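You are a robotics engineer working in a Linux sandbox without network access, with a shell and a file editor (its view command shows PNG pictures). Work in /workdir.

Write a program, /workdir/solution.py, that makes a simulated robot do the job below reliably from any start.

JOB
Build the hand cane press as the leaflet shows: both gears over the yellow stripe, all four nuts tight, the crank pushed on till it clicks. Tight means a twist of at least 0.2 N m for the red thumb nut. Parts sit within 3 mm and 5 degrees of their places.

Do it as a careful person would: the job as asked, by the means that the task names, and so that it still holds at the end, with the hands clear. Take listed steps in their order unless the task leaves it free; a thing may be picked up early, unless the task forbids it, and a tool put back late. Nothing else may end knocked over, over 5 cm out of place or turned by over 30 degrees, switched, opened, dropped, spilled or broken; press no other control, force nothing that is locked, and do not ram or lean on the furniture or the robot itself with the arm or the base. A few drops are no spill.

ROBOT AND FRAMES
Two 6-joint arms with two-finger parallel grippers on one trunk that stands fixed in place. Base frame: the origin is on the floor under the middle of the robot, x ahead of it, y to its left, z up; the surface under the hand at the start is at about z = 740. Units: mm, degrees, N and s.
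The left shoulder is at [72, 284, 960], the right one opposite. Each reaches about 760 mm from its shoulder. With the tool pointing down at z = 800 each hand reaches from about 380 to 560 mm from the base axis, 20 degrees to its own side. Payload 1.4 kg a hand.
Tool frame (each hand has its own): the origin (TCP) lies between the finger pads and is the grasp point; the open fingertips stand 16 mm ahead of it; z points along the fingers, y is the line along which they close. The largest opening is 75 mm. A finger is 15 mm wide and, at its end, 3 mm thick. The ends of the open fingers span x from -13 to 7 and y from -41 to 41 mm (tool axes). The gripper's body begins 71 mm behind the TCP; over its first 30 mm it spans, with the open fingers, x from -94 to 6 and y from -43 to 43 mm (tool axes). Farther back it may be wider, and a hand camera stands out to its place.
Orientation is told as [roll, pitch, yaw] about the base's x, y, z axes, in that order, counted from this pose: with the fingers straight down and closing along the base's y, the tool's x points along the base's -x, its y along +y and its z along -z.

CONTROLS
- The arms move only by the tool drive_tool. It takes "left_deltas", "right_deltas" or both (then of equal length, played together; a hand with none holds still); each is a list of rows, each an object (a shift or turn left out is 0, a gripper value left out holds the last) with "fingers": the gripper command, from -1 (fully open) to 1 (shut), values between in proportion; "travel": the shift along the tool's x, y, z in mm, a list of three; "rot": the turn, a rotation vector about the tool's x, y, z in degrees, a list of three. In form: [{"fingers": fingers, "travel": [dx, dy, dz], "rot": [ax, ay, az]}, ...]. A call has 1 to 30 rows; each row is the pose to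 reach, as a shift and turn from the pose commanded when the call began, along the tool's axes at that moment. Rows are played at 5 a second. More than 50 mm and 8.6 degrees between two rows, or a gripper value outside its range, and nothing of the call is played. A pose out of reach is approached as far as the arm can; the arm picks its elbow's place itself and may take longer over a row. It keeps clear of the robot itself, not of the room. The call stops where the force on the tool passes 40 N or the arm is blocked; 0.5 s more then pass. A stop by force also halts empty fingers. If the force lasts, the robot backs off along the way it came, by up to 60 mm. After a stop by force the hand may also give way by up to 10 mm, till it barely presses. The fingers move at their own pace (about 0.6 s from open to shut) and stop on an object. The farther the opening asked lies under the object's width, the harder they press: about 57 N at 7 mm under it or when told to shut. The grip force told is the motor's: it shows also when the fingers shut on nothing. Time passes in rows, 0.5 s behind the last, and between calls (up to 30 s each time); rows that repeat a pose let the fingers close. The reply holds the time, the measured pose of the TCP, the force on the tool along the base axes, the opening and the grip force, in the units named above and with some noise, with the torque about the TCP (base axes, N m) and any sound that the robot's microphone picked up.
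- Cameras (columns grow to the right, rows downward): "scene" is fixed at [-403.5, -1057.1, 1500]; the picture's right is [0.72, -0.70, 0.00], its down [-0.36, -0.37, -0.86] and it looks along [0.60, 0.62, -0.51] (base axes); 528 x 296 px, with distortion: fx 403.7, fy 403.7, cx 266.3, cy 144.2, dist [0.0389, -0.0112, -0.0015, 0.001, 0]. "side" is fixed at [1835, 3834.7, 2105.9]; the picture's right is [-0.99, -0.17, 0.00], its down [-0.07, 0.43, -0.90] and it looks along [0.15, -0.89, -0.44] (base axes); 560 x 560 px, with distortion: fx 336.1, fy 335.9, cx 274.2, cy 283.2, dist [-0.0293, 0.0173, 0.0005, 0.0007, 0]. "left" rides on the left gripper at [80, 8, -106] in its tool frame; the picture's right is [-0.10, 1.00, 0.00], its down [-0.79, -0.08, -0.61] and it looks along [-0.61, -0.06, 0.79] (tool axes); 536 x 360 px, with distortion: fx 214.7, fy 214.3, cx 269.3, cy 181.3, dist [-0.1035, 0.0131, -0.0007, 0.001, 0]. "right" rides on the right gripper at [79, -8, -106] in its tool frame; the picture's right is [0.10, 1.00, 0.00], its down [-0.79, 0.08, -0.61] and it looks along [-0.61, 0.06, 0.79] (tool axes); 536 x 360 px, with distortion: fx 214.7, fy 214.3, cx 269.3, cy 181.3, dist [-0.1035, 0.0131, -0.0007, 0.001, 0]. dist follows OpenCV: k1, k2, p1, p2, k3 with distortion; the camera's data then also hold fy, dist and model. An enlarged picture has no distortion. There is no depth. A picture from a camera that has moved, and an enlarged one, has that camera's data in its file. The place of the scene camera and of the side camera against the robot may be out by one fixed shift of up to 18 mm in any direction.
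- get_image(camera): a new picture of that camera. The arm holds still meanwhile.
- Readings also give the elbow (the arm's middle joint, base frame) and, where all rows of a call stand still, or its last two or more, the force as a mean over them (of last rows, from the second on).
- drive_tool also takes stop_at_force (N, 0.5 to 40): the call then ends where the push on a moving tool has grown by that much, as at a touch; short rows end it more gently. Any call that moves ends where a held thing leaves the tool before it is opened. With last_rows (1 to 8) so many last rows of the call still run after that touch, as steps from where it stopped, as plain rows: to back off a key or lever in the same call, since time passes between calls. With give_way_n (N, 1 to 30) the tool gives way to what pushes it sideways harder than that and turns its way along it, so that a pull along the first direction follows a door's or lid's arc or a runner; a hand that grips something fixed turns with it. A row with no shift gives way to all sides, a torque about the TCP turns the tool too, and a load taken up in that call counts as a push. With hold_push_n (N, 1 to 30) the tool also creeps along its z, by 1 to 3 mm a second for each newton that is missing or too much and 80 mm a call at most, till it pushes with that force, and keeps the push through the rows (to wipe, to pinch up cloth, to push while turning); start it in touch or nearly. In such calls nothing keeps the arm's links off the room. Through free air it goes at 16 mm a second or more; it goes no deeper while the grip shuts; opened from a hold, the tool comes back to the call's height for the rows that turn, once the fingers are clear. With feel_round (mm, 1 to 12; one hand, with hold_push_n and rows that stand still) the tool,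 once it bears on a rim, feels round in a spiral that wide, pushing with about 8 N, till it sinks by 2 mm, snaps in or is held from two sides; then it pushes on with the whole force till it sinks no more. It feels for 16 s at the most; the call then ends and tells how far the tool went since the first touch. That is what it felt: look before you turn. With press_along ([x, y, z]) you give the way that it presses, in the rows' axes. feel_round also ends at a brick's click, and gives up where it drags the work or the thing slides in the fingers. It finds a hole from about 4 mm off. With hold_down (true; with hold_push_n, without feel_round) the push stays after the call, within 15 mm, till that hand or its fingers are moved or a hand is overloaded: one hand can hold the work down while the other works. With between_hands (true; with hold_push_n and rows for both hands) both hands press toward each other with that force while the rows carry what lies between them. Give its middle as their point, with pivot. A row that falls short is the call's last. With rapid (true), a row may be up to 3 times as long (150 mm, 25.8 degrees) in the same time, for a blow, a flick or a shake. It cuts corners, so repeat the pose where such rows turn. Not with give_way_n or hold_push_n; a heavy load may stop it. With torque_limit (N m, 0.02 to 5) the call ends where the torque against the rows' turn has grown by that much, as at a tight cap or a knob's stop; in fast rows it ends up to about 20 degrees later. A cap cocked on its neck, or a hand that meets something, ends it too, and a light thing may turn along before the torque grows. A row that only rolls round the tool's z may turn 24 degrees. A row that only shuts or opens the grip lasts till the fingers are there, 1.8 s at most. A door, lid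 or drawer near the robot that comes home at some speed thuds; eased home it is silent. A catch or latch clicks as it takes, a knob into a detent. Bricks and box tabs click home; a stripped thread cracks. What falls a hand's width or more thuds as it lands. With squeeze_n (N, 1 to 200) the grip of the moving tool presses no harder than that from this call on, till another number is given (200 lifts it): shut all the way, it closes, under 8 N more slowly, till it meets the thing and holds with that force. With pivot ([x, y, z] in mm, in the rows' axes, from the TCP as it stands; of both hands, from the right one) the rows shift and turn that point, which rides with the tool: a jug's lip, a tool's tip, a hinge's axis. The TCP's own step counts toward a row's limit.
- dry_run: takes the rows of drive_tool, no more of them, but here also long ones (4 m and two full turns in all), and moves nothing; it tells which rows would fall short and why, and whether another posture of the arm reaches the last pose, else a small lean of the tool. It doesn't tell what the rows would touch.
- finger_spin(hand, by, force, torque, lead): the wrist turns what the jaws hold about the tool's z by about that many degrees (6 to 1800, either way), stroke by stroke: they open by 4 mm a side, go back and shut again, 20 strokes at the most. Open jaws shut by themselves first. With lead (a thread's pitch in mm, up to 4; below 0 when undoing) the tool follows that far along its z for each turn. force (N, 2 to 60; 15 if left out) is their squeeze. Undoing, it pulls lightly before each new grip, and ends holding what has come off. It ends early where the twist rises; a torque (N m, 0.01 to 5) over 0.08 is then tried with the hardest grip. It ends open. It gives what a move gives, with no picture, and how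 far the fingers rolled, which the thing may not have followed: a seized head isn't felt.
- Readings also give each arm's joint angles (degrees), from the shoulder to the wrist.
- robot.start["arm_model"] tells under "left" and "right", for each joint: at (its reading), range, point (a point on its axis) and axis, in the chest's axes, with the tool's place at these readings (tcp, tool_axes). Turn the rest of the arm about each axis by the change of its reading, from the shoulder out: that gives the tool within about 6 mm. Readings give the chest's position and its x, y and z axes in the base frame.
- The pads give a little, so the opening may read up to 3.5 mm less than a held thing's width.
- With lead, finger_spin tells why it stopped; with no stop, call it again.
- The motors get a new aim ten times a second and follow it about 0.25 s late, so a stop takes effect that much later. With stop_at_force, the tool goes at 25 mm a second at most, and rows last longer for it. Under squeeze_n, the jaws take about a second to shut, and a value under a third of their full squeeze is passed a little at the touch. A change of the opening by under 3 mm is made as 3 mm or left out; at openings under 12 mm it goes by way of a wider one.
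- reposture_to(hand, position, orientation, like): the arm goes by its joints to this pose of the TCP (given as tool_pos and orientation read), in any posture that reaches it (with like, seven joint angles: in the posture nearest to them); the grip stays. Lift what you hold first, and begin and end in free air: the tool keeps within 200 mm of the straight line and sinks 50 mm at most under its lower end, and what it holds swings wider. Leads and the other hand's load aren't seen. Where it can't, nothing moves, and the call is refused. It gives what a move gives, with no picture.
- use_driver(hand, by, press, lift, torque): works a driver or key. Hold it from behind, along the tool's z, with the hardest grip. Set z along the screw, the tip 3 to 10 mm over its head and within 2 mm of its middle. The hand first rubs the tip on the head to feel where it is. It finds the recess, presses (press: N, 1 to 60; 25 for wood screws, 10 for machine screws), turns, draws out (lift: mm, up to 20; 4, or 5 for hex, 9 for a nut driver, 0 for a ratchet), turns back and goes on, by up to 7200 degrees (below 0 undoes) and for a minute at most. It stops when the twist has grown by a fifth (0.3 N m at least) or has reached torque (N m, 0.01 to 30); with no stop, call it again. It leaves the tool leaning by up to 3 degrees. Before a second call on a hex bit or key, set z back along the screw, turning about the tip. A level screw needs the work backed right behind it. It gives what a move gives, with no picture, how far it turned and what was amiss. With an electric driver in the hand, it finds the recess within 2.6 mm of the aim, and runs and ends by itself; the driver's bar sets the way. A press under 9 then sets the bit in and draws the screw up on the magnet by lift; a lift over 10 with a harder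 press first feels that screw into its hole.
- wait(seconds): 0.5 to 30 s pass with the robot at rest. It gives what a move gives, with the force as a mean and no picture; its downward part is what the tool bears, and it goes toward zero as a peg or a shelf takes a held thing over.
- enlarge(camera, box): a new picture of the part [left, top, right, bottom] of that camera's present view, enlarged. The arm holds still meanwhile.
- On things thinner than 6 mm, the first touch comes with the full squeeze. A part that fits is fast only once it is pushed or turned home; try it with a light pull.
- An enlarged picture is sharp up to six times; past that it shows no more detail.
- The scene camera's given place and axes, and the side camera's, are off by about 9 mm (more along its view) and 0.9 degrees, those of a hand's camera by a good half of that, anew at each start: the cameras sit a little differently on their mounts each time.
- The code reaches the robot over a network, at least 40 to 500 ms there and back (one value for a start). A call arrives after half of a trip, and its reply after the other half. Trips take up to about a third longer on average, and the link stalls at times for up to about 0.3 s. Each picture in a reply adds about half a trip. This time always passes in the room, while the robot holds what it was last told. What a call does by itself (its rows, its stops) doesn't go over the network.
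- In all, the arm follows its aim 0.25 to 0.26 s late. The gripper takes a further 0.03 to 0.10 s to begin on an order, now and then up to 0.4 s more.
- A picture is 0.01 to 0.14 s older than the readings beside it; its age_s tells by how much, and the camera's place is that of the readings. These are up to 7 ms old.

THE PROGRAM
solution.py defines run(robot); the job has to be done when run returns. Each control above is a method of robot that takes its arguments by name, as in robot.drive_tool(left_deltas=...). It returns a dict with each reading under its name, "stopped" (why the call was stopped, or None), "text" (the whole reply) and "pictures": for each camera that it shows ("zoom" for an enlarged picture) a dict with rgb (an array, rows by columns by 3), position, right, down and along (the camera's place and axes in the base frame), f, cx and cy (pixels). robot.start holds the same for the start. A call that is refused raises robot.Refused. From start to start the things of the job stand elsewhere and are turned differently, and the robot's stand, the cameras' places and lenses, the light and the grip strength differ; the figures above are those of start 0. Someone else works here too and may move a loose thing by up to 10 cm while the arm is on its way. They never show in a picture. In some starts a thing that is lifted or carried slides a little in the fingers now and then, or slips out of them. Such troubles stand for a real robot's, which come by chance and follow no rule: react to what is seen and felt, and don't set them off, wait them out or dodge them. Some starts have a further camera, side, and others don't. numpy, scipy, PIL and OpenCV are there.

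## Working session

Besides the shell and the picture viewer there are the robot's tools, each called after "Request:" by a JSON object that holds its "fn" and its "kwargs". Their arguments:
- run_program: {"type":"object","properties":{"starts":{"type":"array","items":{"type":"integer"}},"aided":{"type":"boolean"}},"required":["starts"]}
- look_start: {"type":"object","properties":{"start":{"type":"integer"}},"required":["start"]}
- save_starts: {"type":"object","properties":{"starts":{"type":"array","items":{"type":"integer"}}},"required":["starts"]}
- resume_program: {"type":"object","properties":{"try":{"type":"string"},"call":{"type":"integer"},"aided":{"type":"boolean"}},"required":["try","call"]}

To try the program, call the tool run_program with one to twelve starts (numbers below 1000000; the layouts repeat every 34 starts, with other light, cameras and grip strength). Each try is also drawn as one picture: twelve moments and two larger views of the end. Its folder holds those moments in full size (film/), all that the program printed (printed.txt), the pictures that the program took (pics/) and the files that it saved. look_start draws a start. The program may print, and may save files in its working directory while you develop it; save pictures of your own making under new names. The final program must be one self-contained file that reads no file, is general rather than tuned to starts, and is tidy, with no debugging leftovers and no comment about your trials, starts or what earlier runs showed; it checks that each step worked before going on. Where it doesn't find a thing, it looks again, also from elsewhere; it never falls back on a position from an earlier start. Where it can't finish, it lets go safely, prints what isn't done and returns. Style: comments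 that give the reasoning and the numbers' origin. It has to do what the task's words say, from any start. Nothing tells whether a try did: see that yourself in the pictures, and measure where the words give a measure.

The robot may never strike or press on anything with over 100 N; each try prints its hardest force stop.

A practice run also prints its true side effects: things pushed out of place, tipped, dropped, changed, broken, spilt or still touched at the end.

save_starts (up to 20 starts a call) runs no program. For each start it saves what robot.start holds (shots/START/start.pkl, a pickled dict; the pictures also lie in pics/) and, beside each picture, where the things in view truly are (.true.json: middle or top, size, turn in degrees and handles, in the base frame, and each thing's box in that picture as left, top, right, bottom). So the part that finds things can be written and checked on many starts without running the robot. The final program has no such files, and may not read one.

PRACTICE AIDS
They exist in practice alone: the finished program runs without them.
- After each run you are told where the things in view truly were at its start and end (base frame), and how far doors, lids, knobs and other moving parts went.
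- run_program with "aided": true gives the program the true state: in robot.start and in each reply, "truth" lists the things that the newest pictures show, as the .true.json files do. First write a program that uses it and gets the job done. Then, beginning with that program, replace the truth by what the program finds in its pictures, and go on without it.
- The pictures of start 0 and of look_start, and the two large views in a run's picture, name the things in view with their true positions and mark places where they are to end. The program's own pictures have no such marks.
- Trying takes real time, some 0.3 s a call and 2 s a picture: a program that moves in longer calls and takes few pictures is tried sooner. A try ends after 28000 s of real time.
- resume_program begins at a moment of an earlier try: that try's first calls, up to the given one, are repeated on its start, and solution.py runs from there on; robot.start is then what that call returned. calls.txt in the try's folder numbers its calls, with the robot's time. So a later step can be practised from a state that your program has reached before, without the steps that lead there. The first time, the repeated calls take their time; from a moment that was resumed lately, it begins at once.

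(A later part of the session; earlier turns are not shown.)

Request:
{"fn": "run_program", "kwargs": {"starts": [34,102,39,107,89,90,93,94,105,140,139,143], "aided": true}}

```text
start 34: the program ran to its end; ended at 641 s after 423 calls; force stops 0; side effects: cp pan is still touched; cp frame is still touched; picture: runs/042_start34/film.png
truly, at the start (base frame, mm): short-shafted roller middle [718.0, -128.0, 780.0], turned -168.0 degrees; hand press frame middle [532.0, -334.0, 831.0], turned -135.0 degrees; long-shafted roller middle [786.0, -189.0, 780.0], turned -170.0 degrees; juice pan middle [683.0, -36.0, 761.0], turned -124.0 degrees; pulp strainer middle [608.0, -147.0, 758.0], turned -124.0 degrees; feed plate middle [647.0, 59.0, 760.0], turned 49.0 degrees; brass bearing block middle [319.0, -374.0, 762.0], turned 40.0 degrees; white spacer block middle [383.0, -400.0, 775.0], turned 70.0 degrees; black top block middle [293.0, -307.0, 761.0], turned 178.0 degrees; clamp bridge middle [448.0, -491.0, 755.0], turned -135.0 degrees; brass bearing block middle [225.0, -596.0, 757.0], turned -109.0 degrees; white spacer block middle [337.0, -485.0, 775.0], turned -135.0 degrees; black top block middle [231.0, -379.0, 761.0], turned -135.0 degrees; clamp bridge middle [395.0, -544.0, 755.0], turned -135.0 degrees; red thumb nut middle [369.0, -333.0, 752.0], turned 134.0 degrees; red thumb nut middle [209.0, -433.0, 756.0], turned -171.0 degrees
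truly, at the end (base frame, mm): short-shafted roller middle [718.0, -128.0, 780.0], turned -175.0 degrees; hand press frame middle [431.0, -243.0, 831.0], turned -135.0 degrees; long-shafted roller middle [786.0, -189.0, 780.0], turned -178.0 degrees; juice pan middle [434.0, -243.0, 773.0], turned -135.0 degrees; pulp strainer middle [608.0, -147.0, 758.0], turned -124.0 degrees; feed plate middle [647.0, 59.0, 760.0], turned 49.0 degrees; brass bearing block middle [319.0, -374.0, 762.0], turned 40.0 degrees; white spacer block middle [383.0, -400.0, 775.0], turned 70.0 degrees; black top block middle [293.0, -307.0, 761.0], turned 178.0 degrees; clamp bridge middle [448.0, -491.0, 755.0], turned -135.0 degrees; brass bearing block middle [225.0, -596.0, 757.0], turned -109.0 degrees; white spacer block middle [337.0, -485.0, 775.0], turned -135.0 degrees; black top block middle [231.0, -379.0, 761.0], turned -135.0 degrees; clamp bridge middle [395.0, -544.0, 755.0], turned -135.0 degrees; red thumb nut middle [517.0, -57.0, 752.0], turned -138.0 degrees; red thumb nut middle [209.0, -433.0, 756.0], turned -171.0 degrees
de, T) + k * SHAKE for k in shakes])
    ~~~~~~~~~^^^^^^^^^^^^^^^^^^^^^^^^^^^^^^^^^^^^^^^^^^^^^^^^^^^^
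  File "solution.py", line 2813, in play_
    r=_play(s,aims,*a,**k)
  File "solution.py", line 820, in play
    self.take(self.robot.drive_tool(**{self.name + '_deltas': rows}, **options), command)
              ~~~~~~~~~~~~~~~~~~~~~^^^^^^^^^^^^^^^^^^^^^^^^^^^^^^^^^^^^^^^^^^^^
  File "solution.py", line 2657, in g
    if STATE['t']>globals().get('LIMIT',1e9): raise KeyboardInterrupt('time')
                                              ^^^^^^^^^^^^^^^^^^^^^^^^^^^^^^^
KeyboardInterrupt: time

start 102: the program ran to its end; ended at 641 s after 387 calls; force stops 0; side effects: cp pan is still touched; cp frame is still touched; picture: runs/042_start102/film.png
truly, at the start (base frame, mm): short-shafted roller middle [718.0, -128.0, 780.0], turned -168.0 degrees; hand press frame middle [532.0, -334.0, 831.0], turned -135.0 degrees; long-shafted roller middle [786.0, -189.0, 780.0], turned -170.0 degrees; juice pan middle [683.0, -36.0, 761.0], turned -124.0 degrees; pulp strainer middle [608.0, -147.0, 758.0], turned -124.0 degrees; feed plate middle [647.0, 59.0, 760.0], turned 49.0 degrees; brass bearing block middle [319.0, -374.0, 762.0], turned 40.0 degrees; white spacer block middle [383.0, -400.0, 775.0], turned 70.0 degrees; black top block middle [293.0, -307.0, 761.0], turned 178.0 degrees; clamp bridge middle [448.0, -491.0, 755.0], turned -135.0 degrees; brass bearing block middle [225.0, -596.0, 757.0], turned -109.0 degrees; white spacer block middle [337.0, -485.0, 775.0], turned -135.0 degrees; black top block middle [231.0, -379.0, 761.0], turned -135.0 degrees; clamp bridge middle [395.0, -544.0, 755.0], turned -135.0 degrees; red thumb nut middle [369.0, -333.0, 752.0], turned 134.0 degrees; red thumb nut middle [209.0, -433.0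, 756.0], turned -171.0 degrees
truly, at the end (base frame, mm): short-shafted roller middle [718.0, -128.0, 780.0], turned -173.0 degrees; hand press frame middle [439.0, -248.0, 831.0], turned -136.0 degrees; long-shafted roller middle [786.0, -189.0, 780.0], turned -175.0 degrees; juice pan middle [442.0, -247.0, 774.0], turned -136.0 degrees; pulp strainer middle [608.0, -147.0, 758.0], turned -124.0 degrees; feed plate middle [647.0, 59.0, 760.0], turned 49.0 degrees; white spacer block middle [383.0, -400.0, 775.0], turned 70.0 degrees; black top block middle [293.0, -307.0, 761.0], turned 178.0 degrees; red thumb nut middle [490.0, -15.0, 752.0], turned -138.0 degrees; bearing board middle [312.0, -474.0, 744.0], turned -135.0 degrees; roller board middle [693.0, -121.0, 761.0], turned -124.0 degrees; cane press leaflet middle [638.0, -532.0, 873.0], turned -135.0 degrees; nappy cream jar middle [441.0, -405.0, 468.0], turned -135.0 degrees; toy block middle [375.0, -474.0, 468.0], turned -123.0 degrees; baby things board middle [433.0, -469.0, 444.0], turned -135.0 degrees; dark serving tray middle [663.0, -373.0, 449.0], turned -135.0 degrees
de, T) + k * SHAKE for k in shakes])
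    ~~~~~~~~~^^^^^^^^^^^^^^^^^^^^^^^^^^^^^^^^^^^^^^^^^^^^^^^^^^^^
  File "solution.py", line 2813, in play_
    r=_play(s,aims,*a,**k)
  File "solution.py", line 820, in play
    self.take(self.robot.drive_tool(**{self.name + '_deltas': rows}, **options), command)
              ~~~~~~~~~~~~~~~~~~~~~^^^^^^^^^^^^^^^^^^^^^^^^^^^^^^^^^^^^^^^^^^^^
  File "solution.py", line 2657, in g
    if STATE['t']>globals().get('LIMIT',1e9): raise KeyboardInterrupt('time')
                                              ^^^^^^^^^^^^^^^^^^^^^^^^^^^^^^^
KeyboardInterrupt: time

start 39: the program ran to its end; ended at 510 s after 332 calls; force stops 0; side effects: none; picture: runs/042_start39/film.png
truly, at the start (base frame, mm): short-shafted roller middle [599.0, 307.0, 780.0], turned -122.0 degrees; hand press frame middle [606.0, 38.0, 831.0], turned -91.0 degrees; long-shafted roller middle [690.0, 313.0, 780.0], turned -125.0 degrees; juice pan middle [508.0, 345.0, 761.0], turned -78.0 degrees; pulp strainer middle [536.0, 214.0, 758.0], turned -78.0 degrees; feed plate middle [393.0, 283.0, 757.0], turned 88.0 degrees; brass bearing block middle [399.0, -268.0, 762.0], turned -94.0 degrees; white spacer block middle [549.0, -102.0, 775.0], turned -118.0 degrees; black top block middle [470.0, -78.0, 758.0], turned 150.0 degrees; clamp bridge middle [664.0, -130.0, 755.0], turned -90.0 degrees; brass bearing block middle [534.0, -231.0, 762.0], turned 68.0 degrees; white spacer block middle [510.0, -156.0, 775.0], turned 64.0 degrees; black top block middle [473.0, -241.0, 761.0], turned 21.0 degrees; clamp bridge middle [643.0, -247.0, 755.0], turned 85.0 degrees; red thumb nut middle [405.0, -161.0, 756.0], turned 85.0 degrees; red thumb nut middle [706.0, -355.0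, 752.0], turned 12.0 degrees
truly, at the end (base frame, mm): short-shafted roller middle [599.0, 308.0, 780.0], turned -146.0 degrees; hand press frame middle [442.0, 41.0, 831.0], turned -90.0 degrees; long-shafted roller middle [689.0, 314.0, 780.0], turned -148.0 degrees; juice pan middle [446.0, 41.0, 771.0], turned -90.0 degrees; pulp strainer middle [535.0, 215.0, 758.0], turned -78.0 degrees; feed plate middle [393.0, 284.0, 757.0], turned 88.0 degrees; brass bearing block middle [399.0, -268.0, 762.0], turned -94.0 degrees; white spacer block middle [549.0, -102.0, 775.0], turned -118.0 degrees; black top block middle [455.0, -108.0, 761.0], turned 89.0 degrees; clamp bridge middle [664.0, -130.0, 755.0], turned -90.0 degrees; brass bearing block middle [534.0, -231.0, 762.0], turned 68.0 degrees; white spacer block middle [510.0, -156.0, 775.0], turned 64.0 degrees; black top block middle [473.0, -241.0, 761.0], turned 21.0 degrees; clamp bridge middle [643.0, -247.0, 755.0], turned 85.0 degrees; red thumb nut middle [405.0, -161.0, 756.0], turned 85.0 degrees; red thumb nut middle [706.0, -355.0, 752.0], turned 12.0 degrees

start 107: the program ran to its end; ended at 582 s after 394 calls; force stops 0; side effects: none; picture: runs/042_start107/film.png
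truly, at the start (base frame, mm): short-shafted roller middle [599.0, 307.0, 780.0], turned -122.0 degrees; hand press frame middle [606.0, 38.0, 831.0], turned -91.0 degrees; long-shafted roller middle [690.0, 313.0, 780.0], turned -125.0 degrees; juice pan middle [508.0, 345.0, 761.0], turned -78.0 degrees; pulp strainer middle [536.0, 214.0, 758.0], turned -78.0 degrees; feed plate middle [393.0, 283.0, 757.0], turned 88.0 degrees; brass bearing block middle [399.0, -268.0, 762.0], turned -94.0 degrees; white spacer block middle [549.0, -102.0, 775.0], turned -118.0 degrees; black top block middle [470.0, -78.0, 758.0], turned 150.0 degrees; clamp bridge middle [664.0, -130.0, 755.0], turned -90.0 degrees; brass bearing block middle [534.0, -231.0, 762.0], turned 68.0 degrees; white spacer block middle [510.0, -156.0, 775.0], turned 64.0 degrees; black top block middle [473.0, -241.0, 761.0], turned 21.0 degrees; clamp bridge middle [643.0, -247.0, 755.0], turned 85.0 degrees; red thumb nut middle [405.0, -161.0, 756.0], turned 85.0 degrees; red thumb nut middle [706.0, -355.0, 752.0], turned 12.0 degrees
truly, at the end (base frame, mm): short-shafted roller middle [598.0, 309.0, 780.0], turned -155.0 degrees; hand press frame middle [440.0, 43.0, 831.0], turned -90.0 degrees; long-shafted roller middle [689.0, 314.0, 780.0], turned -146.0 degrees; juice pan middle [438.0, 44.0, 768.0], turned 90.0 degrees; pulp strainer middle [534.0, 216.0, 758.0], turned -79.0 degrees; feed plate middle [392.0, 284.0, 757.0], turned 89.0 degrees; brass bearing block middle [399.0, -268.0, 762.0], turned -94.0 degrees; white spacer block middle [549.0, -102.0, 775.0], turned -118.0 degrees; black top block middle [457.0, -109.0, 761.0], turned 89.0 degrees; clamp bridge middle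 [664.0, -130.0, 755.0], turned -90.0 degrees; brass bearing block middle [534.0, -231.0, 762.0], turned 68.0 degrees; white spacer block middle [510.0, -156.0, 775.0], turned 64.0 degrees; black top block middle [473.0, -241.0, 761.0], turned 21.0 degrees; clamp bridge middle [643.0, -247.0, 755.0], turned 85.0 degrees; red thumb nut middle [405.0, -161.0, 756.0], turned 85.0 degrees; red thumb nut middle [706.0, -355.0, 752.0], turned 12.0 degrees

start 89: the program ran to its end; ended at 643 s after 358 calls; force stops 0; side effects: cp pan is still touched; picture: runs/042_start89/film.png
truly, at the start (base frame, mm): short-shafted roller middle [480.0, 466.0, 780.0], turned -120.0 degrees; hand press frame middle [513.0, 190.0, 831.0], turned -90.0 degrees; long-shafted roller middle [570.0, 477.0, 780.0], turned -123.0 degrees; juice pan middle [300.0, 431.0, 761.0], turned -63.0 degrees; pulp strainer middle [420.0, 371.0, 758.0], turned -76.0 degrees; feed plate middle [425.0, 591.0, 757.0], turned -177.0 degrees; brass bearing block middle [311.0, -105.0, 762.0], turned -44.0 degrees; white spacer block middle [584.0, -236.0, 753.0], turned 130.0 degrees; black top block middle [331.0, 20.0, 761.0], turned -90.0 degrees; clamp bridge middle [492.0, 25.0, 755.0], turned 64.0 degrees; brass bearing block middle [406.0, -55.0, 762.0], turned -90.0 degrees; white spacer block middle [481.0, -55.0, 775.0], turned -90.0 degrees; black top block middle [325.0, -166.0, 761.0], turned 88.0 degrees; clamp bridge middle [564.0, -55.0, 755.0], turned -90.0 degrees; red thumb nut middle [360.0, 68.0, 751.0], turned 0.0 degrees; red thumb nut middle [329.0, -35.0, 756.0], turned 115.0 degrees
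truly, at the end (base frame, mm): short-shafted roller middle [480.0, 466.0, 780.0], turned -127.0 degrees; hand press frame middle [448.0, 192.0, 831.0], turned -85.0 degrees; long-shafted roller middle [570.0, 477.0, 780.0], turned -130.0 degrees; juice pan middle [448.0, 192.0, 841.0], turned 95.0 degrees; pulp strainer middle [421.0, 371.0, 758.0], turned -76.0 degrees; feed plate middle [425.0, 591.0, 757.0], turned -177.0 degrees; brass bearing block middle [311.0, -105.0, 762.0], turned -44.0 degrees; white spacer block middle [584.0, -236.0, 753.0], turned 130.0 degrees; black top block middle [331.0, 20.0, 761.0], turned -90.0 degrees; clamp bridge middle [492.0, 25.0, 755.0], turned 64.0 degrees; brass bearing block middle [406.0, -55.0, 762.0], turned -90.0 degrees; white spacer block middle [481.0, -55.0, 775.0], turned -90.0 degrees; black top block middle [325.0, -166.0, 761.0], turned 88.0 degrees; clamp bridge middle [564.0, -55.0, 755.0], turned -90.0 degrees; red thumb nut middle [288.0, 99.0, 748.0], turned -33.0 degrees; red thumb nut middle [329.0, -35.0, 756.0], turned 115.0 degrees
ading]):
                                                   ~~~~~~~~~^^^^^^^^^^^^^^^^^^^^^^^^^^^^^^^^^
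  File "solution.py", line 2813, in play_
    r=_play(s,aims,*a,**k)
  File "solution.py", line 820, in play
    self.take(self.robot.drive_tool(**{self.name + '_deltas': rows}, **options), command)
              ~~~~~~~~~~~~~~~~~~~~~^^^^^^^^^^^^^^^^^^^^^^^^^^^^^^^^^^^^^^^^^^^^
  File "solution.py", line 2657, in g
    if STATE['t']>globals().get('LIMIT',1e9): raise KeyboardInterrupt('time')
                                              ^^^^^^^^^^^^^^^^^^^^^^^^^^^^^^^
KeyboardInterrupt: time

start 90: the program ran to its end; ended at 609 s after 369 calls; force stops 0; side effects: none; picture: runs/042_start90/film.png
truly, at the start (base frame, mm): short-shafted roller middle [549.0, 357.0, 780.0], turned -110.0 degrees; hand press frame middle [584.0, 77.0, 831.0], turned -89.0 degrees; long-shafted roller middle [640.0, 363.0, 780.0], turned -113.0 degrees; juice pan middle [363.0, 417.0, 761.0], turned -158.0 degrees; pulp strainer middle [486.0, 264.0, 758.0], turned -78.0 degrees; feed plate middle [397.0, 317.0, 760.0], turned -78.0 degrees; brass bearing block middle [456.0, -80.0, 762.0], turned -90.0 degrees; white spacer block middle [500.0, -78.0, 775.0], turned 19.0 degrees; black top block middle [355.0, -91.0, 761.0], turned 136.0 degrees; clamp bridge middle [614.0, -80.0, 755.0], turned -90.0 degrees; brass bearing block middle [456.0, -155.0, 762.0], turned -90.0 degrees; white spacer block middle [487.0, -295.0, 771.0], turned -178.0 degrees; black top block middle [381.0, -155.0, 761.0], turned -90.0 degrees; clamp bridge middle [614.0, -155.0, 755.0], turned -90.0 degrees; red thumb nut middle [448.0, -30.0, 751.0], turned 139.0 degrees; red thumb nut middle [329.0, -264.0, 752.0], turned -179.0 degrees
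truly, at the end (base frame, mm): short-shafted roller middle [549.0, 357.0, 780.0], turned -130.0 degrees; hand press frame middle [438.0, 75.0, 831.0], turned -86.0 degrees; long-shafted roller middle [640.0, 363.0, 780.0], turned -133.0 degrees; juice pan middle [437.0, 75.0, 768.0], turned 93.0 degrees; pulp strainer middle [486.0, 264.0, 758.0], turned -78.0 degrees; feed plate middle [397.0, 317.0, 760.0], turned -78.0 degrees; brass bearing block middle [456.0, -80.0, 762.0], turned -90.0 degrees; white spacer block middle [500.0, -78.0, 775.0], turned 19.0 degrees; black top block middle [355.0, -91.0, 761.0], turned 136.0 degrees; clamp bridge middle [614.0, -80.0, 755.0], turned -90.0 degrees; brass bearing block middle [456.0, -155.0, 762.0], turned -90.0 degrees; white spacer block middle [487.0, -295.0, 771.0], turned -178.0 degrees; black top block middle [381.0, -155.0, 761.0], turned -90.0 degrees; clamp bridge middle [614.0, -155.0, 755.0], turned -90.0 degrees; red thumb nut middle [339.0, 237.0, 748.0], turned -135.0 degrees; red thumb nut middle [329.0, -264.0, 752.0], turned -179.0 degrees

start 93: the program ran to its end; ended at 647 s after 353 calls; force stops 0; side effects: none; picture: runs/042_start93/film.png
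truly, at the start (base frame, mm): short-shafted roller middle [549.0, 407.0, 780.0], turned -111.0 degrees; hand press frame middle [581.0, 132.0, 831.0], turned -90.0 degrees; long-shafted roller middle [640.0, 413.0, 780.0], turned -113.0 degrees; juice pan middle [377.0, 486.0, 761.0], turned -24.0 degrees; pulp strainer middle [486.0, 314.0, 758.0], turned -78.0 degrees; feed plate middle [397.0, 367.0, 760.0], turned -78.0 degrees; brass bearing block middle [456.0, -30.0, 762.0], turned -90.0 degrees; white spacer block middle [501.0, -12.0, 775.0], turned -42.0 degrees; black top block middle [401.0, 21.0, 758.0], turned 145.0 degrees; clamp bridge middle [614.0, -30.0, 755.0], turned -90.0 degrees; brass bearing block middle [456.0, -105.0, 762.0], turned -90.0 degrees; white spacer block middle [513.0, -271.0, 753.0], turned -30.0 degrees; black top block middle [381.0, -105.0, 761.0], turned -90.0 degrees; clamp bridge middle [518.0, -100.0, 755.0], turned -79.0 degrees; red thumb nut middle [360.0, -155.0, 756.0], turned 57.0 degrees; red thumb nut middle [439.0, -167.0, 756.0], turned -90.0 degrees
truly, at the end (base frame, mm): short-shafted roller middle [549.0, 407.0, 780.0], turned -135.0 degrees; hand press frame middle [432.0, 135.0, 831.0], turned -86.0 degrees; long-shafted roller middle [640.0, 413.0, 780.0], turned -138.0 degrees; juice pan middle [432.0, 135.0, 768.0], turned -86.0 degrees; pulp strainer middle [486.0, 314.0, 758.0], turned -78.0 degrees; feed plate middle [397.0, 366.0, 760.0], turned -78.0 degrees; brass bearing block middle [456.0, -30.0, 762.0], turned -90.0 degrees; white spacer block middle [501.0, -12.0, 775.0], turned -42.0 degrees; black top block middle [374.0, -36.0, 761.0], turned 89.0 degrees; clamp bridge middle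 [614.0, -30.0, 755.0], turned -90.0 degrees; brass bearing block middle [456.0, -105.0, 762.0], turned -90.0 degrees; white spacer block middle [513.0, -271.0, 753.0], turned -116.0 degrees; black top block middle [381.0, -105.0, 761.0], turned -90.0 degrees; clamp bridge middle [518.0, -100.0, 755.0], turned -79.0 degrees; red thumb nut middle [360.0, -155.0, 756.0], turned 57.0 degrees; red thumb nut middle [439.0, -167.0, 756.0], turned -90.0 degrees
)))
    ~~~~~~~~~^^^^^^^^^^^^^^^^^^^^^^^^^^^^^^^^^^^^^^^^^^^^^^^^^^^^^^^^^^^^^^^^^^^^^^^^^^^^^^^^^^^^^
  File "solution.py", line 2813, in play_
    r=_play(s,aims,*a,**k)
  File "solution.py", line 820, in play
    self.take(self.robot.drive_tool(**{self.name + '_deltas': rows}, **options), command)
              ~~~~~~~~~~~~~~~~~~~~~^^^^^^^^^^^^^^^^^^^^^^^^^^^^^^^^^^^^^^^^^^^^
  File "solution.py", line 2657, in g
    if STATE['t']>globals().get('LIMIT',1e9): raise KeyboardInterrupt('time')
                                              ^^^^^^^^^^^^^^^^^^^^^^^^^^^^^^^
KeyboardInterrupt: time

start 94: the program ran to its end; ended at 641 s after 440 calls; force stops 0; side effects: cp pan is still touched; picture: runs/042_start94/film.png
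truly, at the start (base frame, mm): short-shafted roller middle [543.0, 306.0, 780.0], turned -119.0 degrees; hand press frame middle [565.0, 33.0, 831.0], turned -88.0 degrees; long-shafted roller middle [634.0, 311.0, 780.0], turned -122.0 degrees; juice pan middle [453.0, 345.0, 761.0], turned -79.0 degrees; pulp strainer middle [478.0, 214.0, 758.0], turned -79.0 degrees; feed plate middle [390.0, 268.0, 760.0], turned -79.0 degrees; brass bearing block middle [456.0, -130.0, 762.0], turned -90.0 degrees; white spacer block middle [497.0, -113.0, 775.0], turned 18.0 degrees; black top block middle [370.0, -169.0, 761.0], turned 90.0 degrees; clamp bridge middle [614.0, -130.0, 755.0], turned -90.0 degrees; brass bearing block middle [445.0, -267.0, 762.0], turned 123.0 degrees; white spacer block middle [451.0, -191.0, 775.0], turned -69.0 degrees; black top block middle [367.0, -226.0, 761.0], turned 165.0 degrees; clamp bridge middle [539.0, -291.0, 755.0], turned -160.0 degrees; red thumb nut middle [356.0, -336.0, 756.0], turned -7.0 degrees; red thumb nut middle [361.0, -94.0, 756.0], turned -4.0 degrees
truly, at the end (base frame, mm): short-shafted roller middle [543.0, 306.0, 780.0], turned -132.0 degrees; hand press frame middle [426.0, 27.0, 831.0], turned -87.0 degrees; long-shafted roller middle [634.0, 311.0, 780.0], turned -135.0 degrees; juice pan middle [427.0, 32.0, 912.0], turned -88.0 degrees; pulp strainer middle [478.0, 214.0, 758.0], turned -79.0 degrees; feed plate middle [390.0, 268.0, 760.0], turned -79.0 degrees; brass bearing block middle [456.0, -130.0, 762.0], turned -90.0 degrees; white spacer block middle [497.0, -113.0, 775.0], turned 18.0 degrees; black top block middle [370.0, -169.0, 761.0], turned 90.0 degrees; clamp bridge middle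 [614.0, -130.0, 755.0], turned -90.0 degrees; brass bearing block middle [445.0, -267.0, 762.0], turned 123.0 degrees; white spacer block middle [451.0, -191.0, 775.0], turned -69.0 degrees; black top block middle [367.0, -226.0, 761.0], turned 165.0 degrees; clamp bridge middle [539.0, -291.0, 755.0], turned -160.0 degrees; red thumb nut middle [356.0, -336.0, 756.0], turned -7.0 degrees; red thumb nut middle [331.0, 190.0, 748.0], turned 151.0 degrees
de, T) + k * SHAKE for k in shakes])
    ~~~~~~~~~^^^^^^^^^^^^^^^^^^^^^^^^^^^^^^^^^^^^^^^^^^^^^^^^^^^^
  File "solution.py", line 2813, in play_
    r=_play(s,aims,*a,**k)
  File "solution.py", line 820, in play
    self.take(self.robot.drive_tool(**{self.name + '_deltas': rows}, **options), command)
              ~~~~~~~~~~~~~~~~~~~~~^^^^^^^^^^^^^^^^^^^^^^^^^^^^^^^^^^^^^^^^^^^^
  File "solution.py", line 2657, in g
    if STATE['t']>globals().get('LIMIT',1e9): raise KeyboardInterrupt('time')
                                              ^^^^^^^^^^^^^^^^^^^^^^^^^^^^^^^
KeyboardInterrupt: time

start 105: the program ran to its end; ended at 81 s after 52 calls; force stops 0; side effects: none; picture: runs/042_start105/film.png
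truly, at the start (base frame, mm): short-shafted roller middle [599.0, 407.0, 780.0], turned -124.0 degrees; hand press frame middle [598.0, 139.0, 831.0], turned -89.0 degrees; long-shafted roller middle [690.0, 413.0, 780.0], turned -127.0 degrees; juice pan middle [508.0, 445.0, 761.0], turned -78.0 degrees; pulp strainer middle [536.0, 314.0, 758.0], turned -78.0 degrees; feed plate middle [398.0, 396.0, 757.0], turned -71.0 degrees; brass bearing block middle [475.0, -5.0, 762.0], turned -157.0 degrees; white spacer block middle [663.0, -237.0, 775.0], turned -83.0 degrees; black top block middle [426.0, -45.0, 761.0], turned 167.0 degrees; clamp bridge middle [664.0, -30.0, 755.0], turned -90.0 degrees; brass bearing block middle [528.0, -122.0, 762.0], turned -144.0 degrees; white spacer block middle [518.0, -177.0, 775.0], turned 87.0 degrees; black top block middle [439.0, -199.0, 761.0], turned 84.0 degrees; clamp bridge middle [632.0, -116.0, 755.0], turned 103.0 degrees; red thumb nut middle [524.0, -19.0, 756.0], turned 58.0 degrees; red thumb nut middle [465.0, -248.0, 752.0], turned 2.0 degrees
truly, at the end (base frame, mm): short-shafted roller middle [599.0, 407.0, 780.0], turned -124.0 degrees; hand press frame middle [598.0, 139.0, 831.0], turned -89.0 degrees; long-shafted roller middle [690.0, 413.0, 780.0], turned -127.0 degrees; juice pan middle [508.0, 445.0, 761.0], turned -78.0 degrees; pulp strainer middle [536.0, 314.0, 758.0], turned -78.0 degrees; feed plate middle [398.0, 396.0, 757.0], turned -71.0 degrees; brass bearing block middle [475.0, -5.0, 762.0], turned -157.0 degrees; white spacer block middle [663.0, -237.0, 775.0], turned -83.0 degrees; black top block middle [426.0, -45.0, 761.0], turned 167.0 degrees; clamp bridge middle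 [664.0, -30.0, 755.0], turned -90.0 degrees; brass bearing block middle [528.0, -122.0, 762.0], turned -144.0 degrees; white spacer block middle [518.0, -177.0, 775.0], turned 87.0 degrees; black top block middle [439.0, -199.0, 761.0], turned 84.0 degrees; clamp bridge middle [632.0, -116.0, 755.0], turned 103.0 degrees; red thumb nut middle [524.0, -19.0, 756.0], turned 58.0 degrees; red thumb nut middle [465.0, -248.0, 752.0], turned 2.0 degrees
Traceback (most recent call last):
  File "solution.py", line 2819, in run
    try: f(Spy(robot))
         ~^^^^^^^^^^^^
  File "solution.py", line 2866, in run
    part=job.attempt(stand_up,job)
  File "solution.py", line 2605, in attempt
    return step(*arguments)
  File "solution.py", line 2837, in stand_up
    if cost==np.inf: raise Unfinished('no way')
                     ^^^^^^^^^^^^^^^^^^^^^^^^^^
<run_path>.Unfinished: no way

start 140: the program ran to its end; ended at 78 s after 52 calls; force stops 0; side effects: none; picture: runs/042_start140/film.png
truly, at the start (base frame, mm): short-shafted roller middle [599.0, 307.0, 780.0], turned -118.0 degrees; hand press frame middle [613.0, 40.0, 831.0], turned -90.0 degrees; long-shafted roller middle [690.0, 313.0, 780.0], turned -121.0 degrees; juice pan middle [508.0, 345.0, 761.0], turned -78.0 degrees; pulp strainer middle [536.0, 214.0, 758.0], turned -78.0 degrees; feed plate middle [447.0, 267.0, 760.0], turned -78.0 degrees; brass bearing block middle [468.0, -75.0, 758.0], turned -108.0 degrees; white spacer block middle [476.0, -138.0, 775.0], turned -124.0 degrees; black top block middle [431.0, -130.0, 761.0], turned -90.0 degrees; clamp bridge middle [664.0, -130.0, 755.0], turned -90.0 degrees; brass bearing block middle [506.0, -205.0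, 762.0], turned -90.0 degrees; white spacer block middle [548.0, -235.0, 775.0], turned 66.0 degrees; black top block middle [478.0, -258.0, 761.0], turned -170.0 degrees; clamp bridge middle [623.0, -202.0, 755.0], turned -154.0 degrees; red thumb nut middle [409.0, -257.0, 756.0], turned -35.0 degrees; red thumb nut middle [397.0, -312.0, 756.0], turned -112.0 degrees
truly, at the end (base frame, mm): short-shafted roller middle [599.0, 307.0, 780.0], turned -118.0 degrees; hand press frame middle [613.0, 40.0, 831.0], turned -90.0 degrees; long-shafted roller middle [690.0, 313.0, 780.0], turned -121.0 degrees; juice pan middle [508.0, 345.0, 761.0], turned -78.0 degrees; pulp strainer middle [536.0, 214.0, 758.0], turned -78.0 degrees; feed plate middle [447.0, 267.0, 760.0], turned -78.0 degrees; brass bearing block middle [468.0, -75.0, 758.0], turned -108.0 degrees; white spacer block middle [476.0, -138.0, 775.0], turned -124.0 degrees; black top block middle [431.0, -130.0, 761.0], turned -90.0 degrees; clamp bridge middle [664.0, -130.0, 755.0], turned -90.0 degrees; brass bearing block middle [506.0, -205.0, 762.0], turned -90.0 degrees; white spacer block middle [548.0, -235.0, 775.0], turned 66.0 degrees; black top block middle [478.0, -258.0, 761.0], turned -170.0 degrees; clamp bridge middle [623.0, -202.0, 755.0], turned -154.0 degrees; red thumb nut middle [409.0, -257.0, 756.0], turned -35.0 degrees; red thumb nut middle [452.0, -318.0, 756.0], turned -116.0 degrees
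Traceback (most recent call last):
  File "solution.py", line 2819, in run
    try: f(Spy(robot))
         ~^^^^^^^^^^^^
  File "solution.py", line 2866, in run
    part=job.attempt(stand_up,job)
  File "solution.py", line 2605, in attempt
    return step(*arguments)
  File "solution.py", line 2837, in stand_up
    if cost==np.inf: raise Unfinished('no way')
                     ^^^^^^^^^^^^^^^^^^^^^^^^^^
<run_path>.Unfinished: no way

start 139: the program ran to its end; ended at 73 s after 52 calls; force stops 0; side effects: none; picture: runs/042_start139/film.png
truly, at the start (base frame, mm): short-shafted roller middle [599.0, 407.0, 780.0], turned -124.0 degrees; hand press frame middle [598.0, 139.0, 831.0], turned -89.0 degrees; long-shafted roller middle [690.0, 413.0, 780.0], turned -127.0 degrees; juice pan middle [508.0, 445.0, 761.0], turned -78.0 degrees; pulp strainer middle [536.0, 314.0, 758.0], turned -78.0 degrees; feed plate middle [398.0, 396.0, 757.0], turned -71.0 degrees; brass bearing block middle [475.0, -5.0, 762.0], turned -157.0 degrees; white spacer block middle [663.0, -237.0, 775.0], turned -83.0 degrees; black top block middle [426.0, -45.0, 761.0], turned 167.0 degrees; clamp bridge middle [664.0, -30.0, 755.0], turned -90.0 degrees; brass bearing block middle [528.0, -122.0, 762.0], turned -144.0 degrees; white spacer block middle [518.0, -177.0, 775.0], turned 87.0 degrees; black top block middle [439.0, -199.0, 761.0], turned 84.0 degrees; clamp bridge middle [632.0, -116.0, 755.0], turned 103.0 degrees; red thumb nut middle [524.0, -19.0, 756.0], turned 58.0 degrees; red thumb nut middle [465.0, -248.0, 752.0], turned 2.0 degrees
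truly, at the end (base frame, mm): short-shafted roller middle [599.0, 407.0, 780.0], turned -124.0 degrees; hand press frame middle [598.0, 139.0, 831.0], turned -89.0 degrees; long-shafted roller middle [690.0, 413.0, 780.0], turned -127.0 degrees; juice pan middle [508.0, 445.0, 761.0], turned -78.0 degrees; pulp strainer middle [536.0, 314.0, 758.0], turned -78.0 degrees; feed plate middle [398.0, 396.0, 757.0], turned -71.0 degrees; brass bearing block middle [475.0, -5.0, 762.0], turned -157.0 degrees; white spacer block middle [663.0, -237.0, 775.0], turned -83.0 degrees; black top block middle [426.0, -45.0, 761.0], turned 167.0 degrees; clamp bridge middle [664.0, -30.0, 755.0], turned -90.0 degrees; brass bearing block middle [528.0, -122.0, 762.0], turned -144.0 degrees; white spacer block middle [518.0, -177.0, 775.0], turned 87.0 degrees; black top block middle [439.0, -199.0, 761.0], turned 84.0 degrees; clamp bridge middle [632.0, -116.0, 755.0], turned 103.0 degrees; red thumb nut middle [524.0, -19.0, 756.0], turned 58.0 degrees; red thumb nut middle [465.0, -248.0, 752.0], turned 2.0 degrees
Traceback (most recent call last):
  File "solution.py", line 2819, in run
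    try: f(Spy(robot))
         ~^^^^^^^^^^^^
  File "solution.py", line 2866, in run
    part=job.attempt(stand_up,job)
  File "solution.py", line 2605, in attempt
    return step(*arguments)
  File "solution.py", line 2837, in stand_up
    if cost==np.inf: raise Unfinished('no way')
                     ^^^^^^^^^^^^^^^^^^^^^^^^^^
<run_path>.Unfinished: no way

start 143: the program ran to its end; ended at 267 s after 144 calls; force stops 0; side effects: none; picture: runs/042_start143/film.png
truly, at the start (base frame, mm): short-shafted roller middle [553.0, 318.0, 780.0], turned -49.0 degrees; hand press frame middle [551.0, 29.0, 831.0], turned -89.0 degrees; long-shafted roller middle [643.0, 305.0, 780.0], turned -40.0 degrees; juice pan middle [431.0, 426.0, 761.0], turned 139.0 degrees; pulp strainer middle [472.0, 241.0, 758.0], turned -90.0 degrees; feed plate middle [335.0, 289.0, 752.0], turned 92.0 degrees; brass bearing block middle [456.0, -130.0, 762.0], turned -90.0 degrees; white spacer block middle [531.0, -130.0, 775.0], turned -90.0 degrees; black top block middle [366.0, -107.0, 761.0], turned 10.0 degrees; clamp bridge middle [614.0, -130.0, 755.0], turned -90.0 degrees; brass bearing block middle [456.0, -205.0, 762.0], turned -90.0 degrees; white spacer block middle [502.0, -180.0, 775.0], turned -30.0 degrees; black top block middle [379.0, -200.0, 761.0], turned 108.0 degrees; clamp bridge middle [614.0, -205.0, 755.0], turned -90.0 degrees; red thumb nut middle [381.0, -267.0, 756.0], turned -90.0 degrees; red thumb nut middle [411.0, -257.0, 756.0], turned -57.0 degrees
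truly, at the end (base frame, mm): short-shafted roller middle [553.0, 318.0, 780.0], turned -49.0 degrees; hand press frame middle [443.0, 29.0, 831.0], turned -88.0 degrees; long-shafted roller middle [643.0, 305.0, 780.0], turned -40.0 degrees; juice pan middle [431.0, 426.0, 761.0], turned 139.0 degrees; pulp strainer middle [472.0, 241.0, 758.0], turned -90.0 degrees; feed plate middle [335.0, 289.0, 752.0], turned 92.0 degrees; brass bearing block middle [456.0, -130.0, 762.0], turned -90.0 degrees; white spacer block middle [531.0, -130.0, 775.0], turned -90.0 degrees; black top block middle [366.0, -107.0, 761.0], turned 10.0 degrees; clamp bridge middle [614.0, -130.0, 755.0], turned -90.0 degrees; brass bearing block middle [456.0, -205.0, 762.0], turned -90.0 degrees; white spacer block middle [502.0, -180.0, 775.0], turned -30.0 degrees; black top block middle [379.0, -200.0, 761.0], turned 108.0 degrees; clamp bridge middle [620.0, -162.0, 755.0], turned -92.0 degrees; red thumb nut middle [381.0, -267.0, 756.0], turned -90.0 degrees; red thumb nut middle [411.0, -257.0, 756.0], turned -57.0 degrees
Traceback (most recent call last):
  File "solution.py", line 2819, in run
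    try: f(Spy(robot))
         ~^^^^^^^^^^^^
  File "solution.py", line 2866, in run
    part=job.attempt(stand_up,job)
  File "solution.py", line 2605, in attempt
    return step(*arguments)
  File "solution.py", line 2837, in stand_up
    if cost==np.inf: raise Unfinished('no way')
                     ^^^^^^^^^^^^^^^^^^^^^^^^^^
<run_path>.Unfinished: no way
```

```bash
cd /workdir; for s in 34 102 39 107 89 90 93 94; do echo == $s; grep -E "BED|MISHAP|TRUTH|check_place|bed_pan ->" runs/042_start$s/log.txt | sed -E 's/TRUTH .*(juice[^ ]*).*/TRUTH \1/' | cut -c1-130 | awk '{printf "%s\n",$0}' | grep -v "bed_pan ->" | sed -E 's/\[\(.*//' | paste -sd' ' | sed -E 's/ +/ /g; s/([0-9]+ BED)/\n\1/g; s/([0-9]+ check_place (left|right))/\n\1/g'; done
```

```text
== 34
 
212 BED 0 0 [ 1.8 0.9 7.5 -0. -0.2 0.1] 212 TRUTH juice[-1,1,34]y0t1 248 MISHAP the pan does not drop between the rails 
249 BED 4 0 [ 9.1 -3.1 5.2 -0.3 -0.9 0.1] 249 TRUTH juice[-2,11,34]y0t1 288 MISHAP the pan does not drop between the rails 
289 BED -4 0 [ 2.9 -0.1 6. -0.4 -1.3 -0.5] 289 TRUTH juice[-2,4,34]y-1t2 325 MISHAP the pan does not drop between the rails 
326 BED 3 3 [ 5. -0.9 5.4 0. -0.6 2.7] 326 TRUTH juice[-1,6,34]y2t1 363 MISHAP the pan does not drop between the rails 
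364 BED -6 -3 [ 1.6 2.1 5.3 0.2 -1.2 -3.1] 364 TRUTH juice[-1,2,34]y-3t1 
369 BED 5 None [ 2.9 -3.3 5.6 -0.1 -0.1 -0. ] 369 TRUTH juice[0,4,34]y0t0 
373 check_place right pan>[ 0. 0. 28.] 384 MISHAP the pan sits askew
== 102
 205 MISHAP the pan does not drop between the rails 
206 BED 0 0 [ 5.8 -0.7 5.7 -0.3 -1.3 0.3] 206 TRUTH juice[-2,7,34]y-1t2 243 MISHAP the pan does not drop between the rails 
244 BED 4 0 [ 8.3 -2.8 5.6 -0.5 -1. 0.4] 244 TRUTH juice[-2,11,34]y-1t2 
263 BED -4 0 [ 1.2 2.1 8. -0.1 -0.3 0.1] 263 TRUTH juice[-2,1,36]y-1t1 
286 BED 3 3 [ 7.7 -8.9 6.2 -0.2 0.1 3. ] 286 TRUTH juice[0,13,34]y2t0 323 MISHAP the pan does not drop between the rails 
324 BED -6 -3 [ 1.4 1.8 6.1 0.5 -0.8 -3. ] 324 TRUTH juice[-1,2,34]y-4t1 
329 BED 5 None [ 3.8 -5.2 5.5 -0.1 0. 0.1] 329 TRUTH juice[1,6,34]y-1t0 
333 check_place right pan>[ 0. 0. 28.] 344 MISHAP the pan sits askew
== 39
 
195 BED 0 0 [ 0.3 -1.2 4. -0.3 -0.1 -0.1] 195 TRUTH juice[1,0,32]y0t1 232 MISHAP the pan does not drop between the rails 
233 BED 4 0 [ 5.7 4.8 4.9 1.2 -0.6 0.1] 233 TRUTH juice[-2,7,34]y0t1 
252 BED -4 0 [-1.8 -1. 2.5 0.1 -0. 0. ] 252 TRUTH juice[1,-1,30]y0t1 289 MISHAP the pan does not drop between the rails 
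290 BED 3 3 [ 3.9 3.7 4.8 1.4 -0.3 2.7] 290 TRUTH juice[-1,5,34]y3t0 
309 BED -6 -3 [-0.3 -0. 2.1 -0.4 -0.4 -2.9] 309 TRUTH juice[0,0,30]y-3t1 
315 BED 5 None [ 7.1 -0. 5.5 0.1 -0.3 0.1] 315 TRUTH juice[1,8,35]y0t1 
319 check_place left pan>[ 0. 0. 28.] 330 check_place -> None 330 TRUTH juice[0,4,31]y0t6
== 107
 143 MISHAP the pan has slid too far in the fingers 
220 BED 0 0 [-2.2 1.3 1.7 -0.1 -0.1 -0.1] 220 TRUTH juice[-1,-2,29]y0t1 256 MISHAP the pan does not drop between the rails 
257 BED 4 0 [ 6.4 3.3 4.1 1.3 -0.7 0.4] 257 TRUTH juice[-1,7,33]y1t2 
275 BED -4 0 [-2.7 -0.7 2.5 -0.2 -0.5 0.2] 275 TRUTH juice[0,-1,30]y1t2 
292 BED 3 3 [-1.7 0.1 1.5 -0.2 -0.5 2.5] 292 TRUTH juice[0,-1,30]y3t2 
311 BED -6 -3 [-1.3 -0.2 2. -0.2 -0.4 -2.8] 311 TRUTH juice[1,-1,31]y-2t2 
317 BED 5 None [ 5.2 0.5 5.1 0.4 -0.2 0. ] 317 TRUTH juice[0,6,34]y1t1 
321 check_place left pan>[ 0. 0. 28.] 332 MISHAP the pan sits askew 
387 check_place left pan>[ 0. 0. 28.] 392 check_place -> None 392 TRUTH juice[-1,-2,28]y0t0
== 89
 112 MISHAP the pan has slid too far in the fingers 
177 BED 0 0 [-2. 0.5 1. 0.2 -0.4 -0.1] 177 TRUTH juice[-2,-1,28]y-1t0 213 MISHAP the pan does not drop between the rails 
214 BED 4 0 [ 9.3 4.4 4.5 1.2 -0.9 0.4] 214 TRUTH juice[-2,10,34]y-1t1 
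233 BED -4 0 [ 1.5 -1.2 2.5 0.1 -0.2 -0.2] 233 TRUTH juice[0,1,31]y-1t1 269 MISHAP the pan does not drop between the rails 
270 BED 3 3 [-0.1 3.8 -1. 1.1 0.4 2.4] 270 TRUTH juice[-2,1,28]y1t0 307 MISHAP the pan does not drop between the rails 
308 BED -6 -3 [-0.4 2. 3.8 1. -1.5 -2.7] 308 TRUTH juice[-1,0,33]y-4t2 
314 BED 5 None [ 5.8 2. 4.7 0.5 -0.2 0.3] 314 TRUTH juice[-2,5,34]y-1t1 
318 check_place left pan>[ 0. 0. 28.] 329 MISHAP the pan sits askew
== 90
 
189 BED 0 0 [-1. -0.2 0.8 -0.2 0. -0.1] 189 TRUTH juice[1,-1,29]y0t2 226 MISHAP the pan does not drop between the rails 
227 BED 4 0 [ 4.6 3.8 3.6 1. -0.2 -0.1] 227 TRUTH juice[0,5,33]y-1t2 
245 BED -4 0 [-1.4 0. 1. -0.2 0. -0.1] 245 TRUTH juice[1,-2,30]y0t2 
264 BED 3 3 [ 3.6 0.8 4. 0.6 -0.4 2.1] 264 TRUTH juice[1,3,33]y2t2 
283 BED -6 -3 [-12.9 -0.1 6.4 0.1 0.1 -2.3] 283 TRUTH juice[1,-13,35]y-2t2 
289 BED 5 None [ 5.4 -0.4 4.6 -0.5 0.1 -0.3] 289 TRUTH juice[1,5,34]y0t2 
293 check_place left pan>[ 0. 0. 28.] 304 MISHAP the pan sits askew 
362 check_place left pan>[ 0. 0. 28.] 367 check_place -> None 367 TRUTH juice[0,-1,28]y-1t0
== 93
 120 MISHAP the pan has slid too far in the fingers 
184 BED 0 0 [-0.6 0.8 0.9 -0.1 -0.1 -0.2] 184 TRUTH juice[-1,0,30]y-1t1 
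225 BED 4 0 [ 0.5 0.1 1.1 0. -0.2 0. ] 225 TRUTH juice[0,1,30]y-1t1 
243 BED -4 0 [-1.4 0.7 0.2 0.2 0.1 0.2] 243 TRUTH juice[-1,-1,29]y0t1 
262 BED 3 3 [ 0.5 0.7 0.1 -0.1 0. 3. ] 262 TRUTH juice[0,0,29]y2t1 
281 BED -6 -3 [-0.5 -0.4 0.6 -0. -0.3 -2.6] 281 TRUTH juice[0,0,30]y-3t1 
287 BED 5 None [ 4.9 1.2 4.4 0.2 -0.3 -0.1] 287 TRUTH juice[-1,5,34]y-1t1 
291 check_place left pan>[ 0. 0. 28.] 302 MISHAP the pan sits askew
== 94
 
159 BED 0 0 [-2. -0. 1.7 -0.1 -0.3 -0.1] 159 TRUTH juice[-1,-2,30]y0t1 195 MISHAP the pan does not drop between the rails 
196 BED 4 0 [ 3.9 4.4 4. 1.3 -0.3 0.1] 196 TRUTH juice[-3,5,33]y0t2 
215 BED -4 0 [-1.8 0. 1.1 0.1 -0.1 -0.1] 215 TRUTH juice[-1,-1,30]y0t1 
256 BED 3 3 [-0.9 -0.1 1.6 0.1 -0.6 2.9] 256 TRUTH juice[0,-1,31]y3t2 
274 BED -6 -3 [-1.6 -0.2 2. -0.2 -0.4 -2.6] 274 TRUTH juice[0,-1,31]y-2t2 
280 BED 5 None [ 4.1 2. 3.7 0.4 0.1 -0. ] 280 TRUTH juice[-2,4,34]y0t2 
284 check_place left pan>[ 0. 0. 28.] 295 MISHAP the pan sits askew 355 MISHAP the pan has slid too far in the fingers
```

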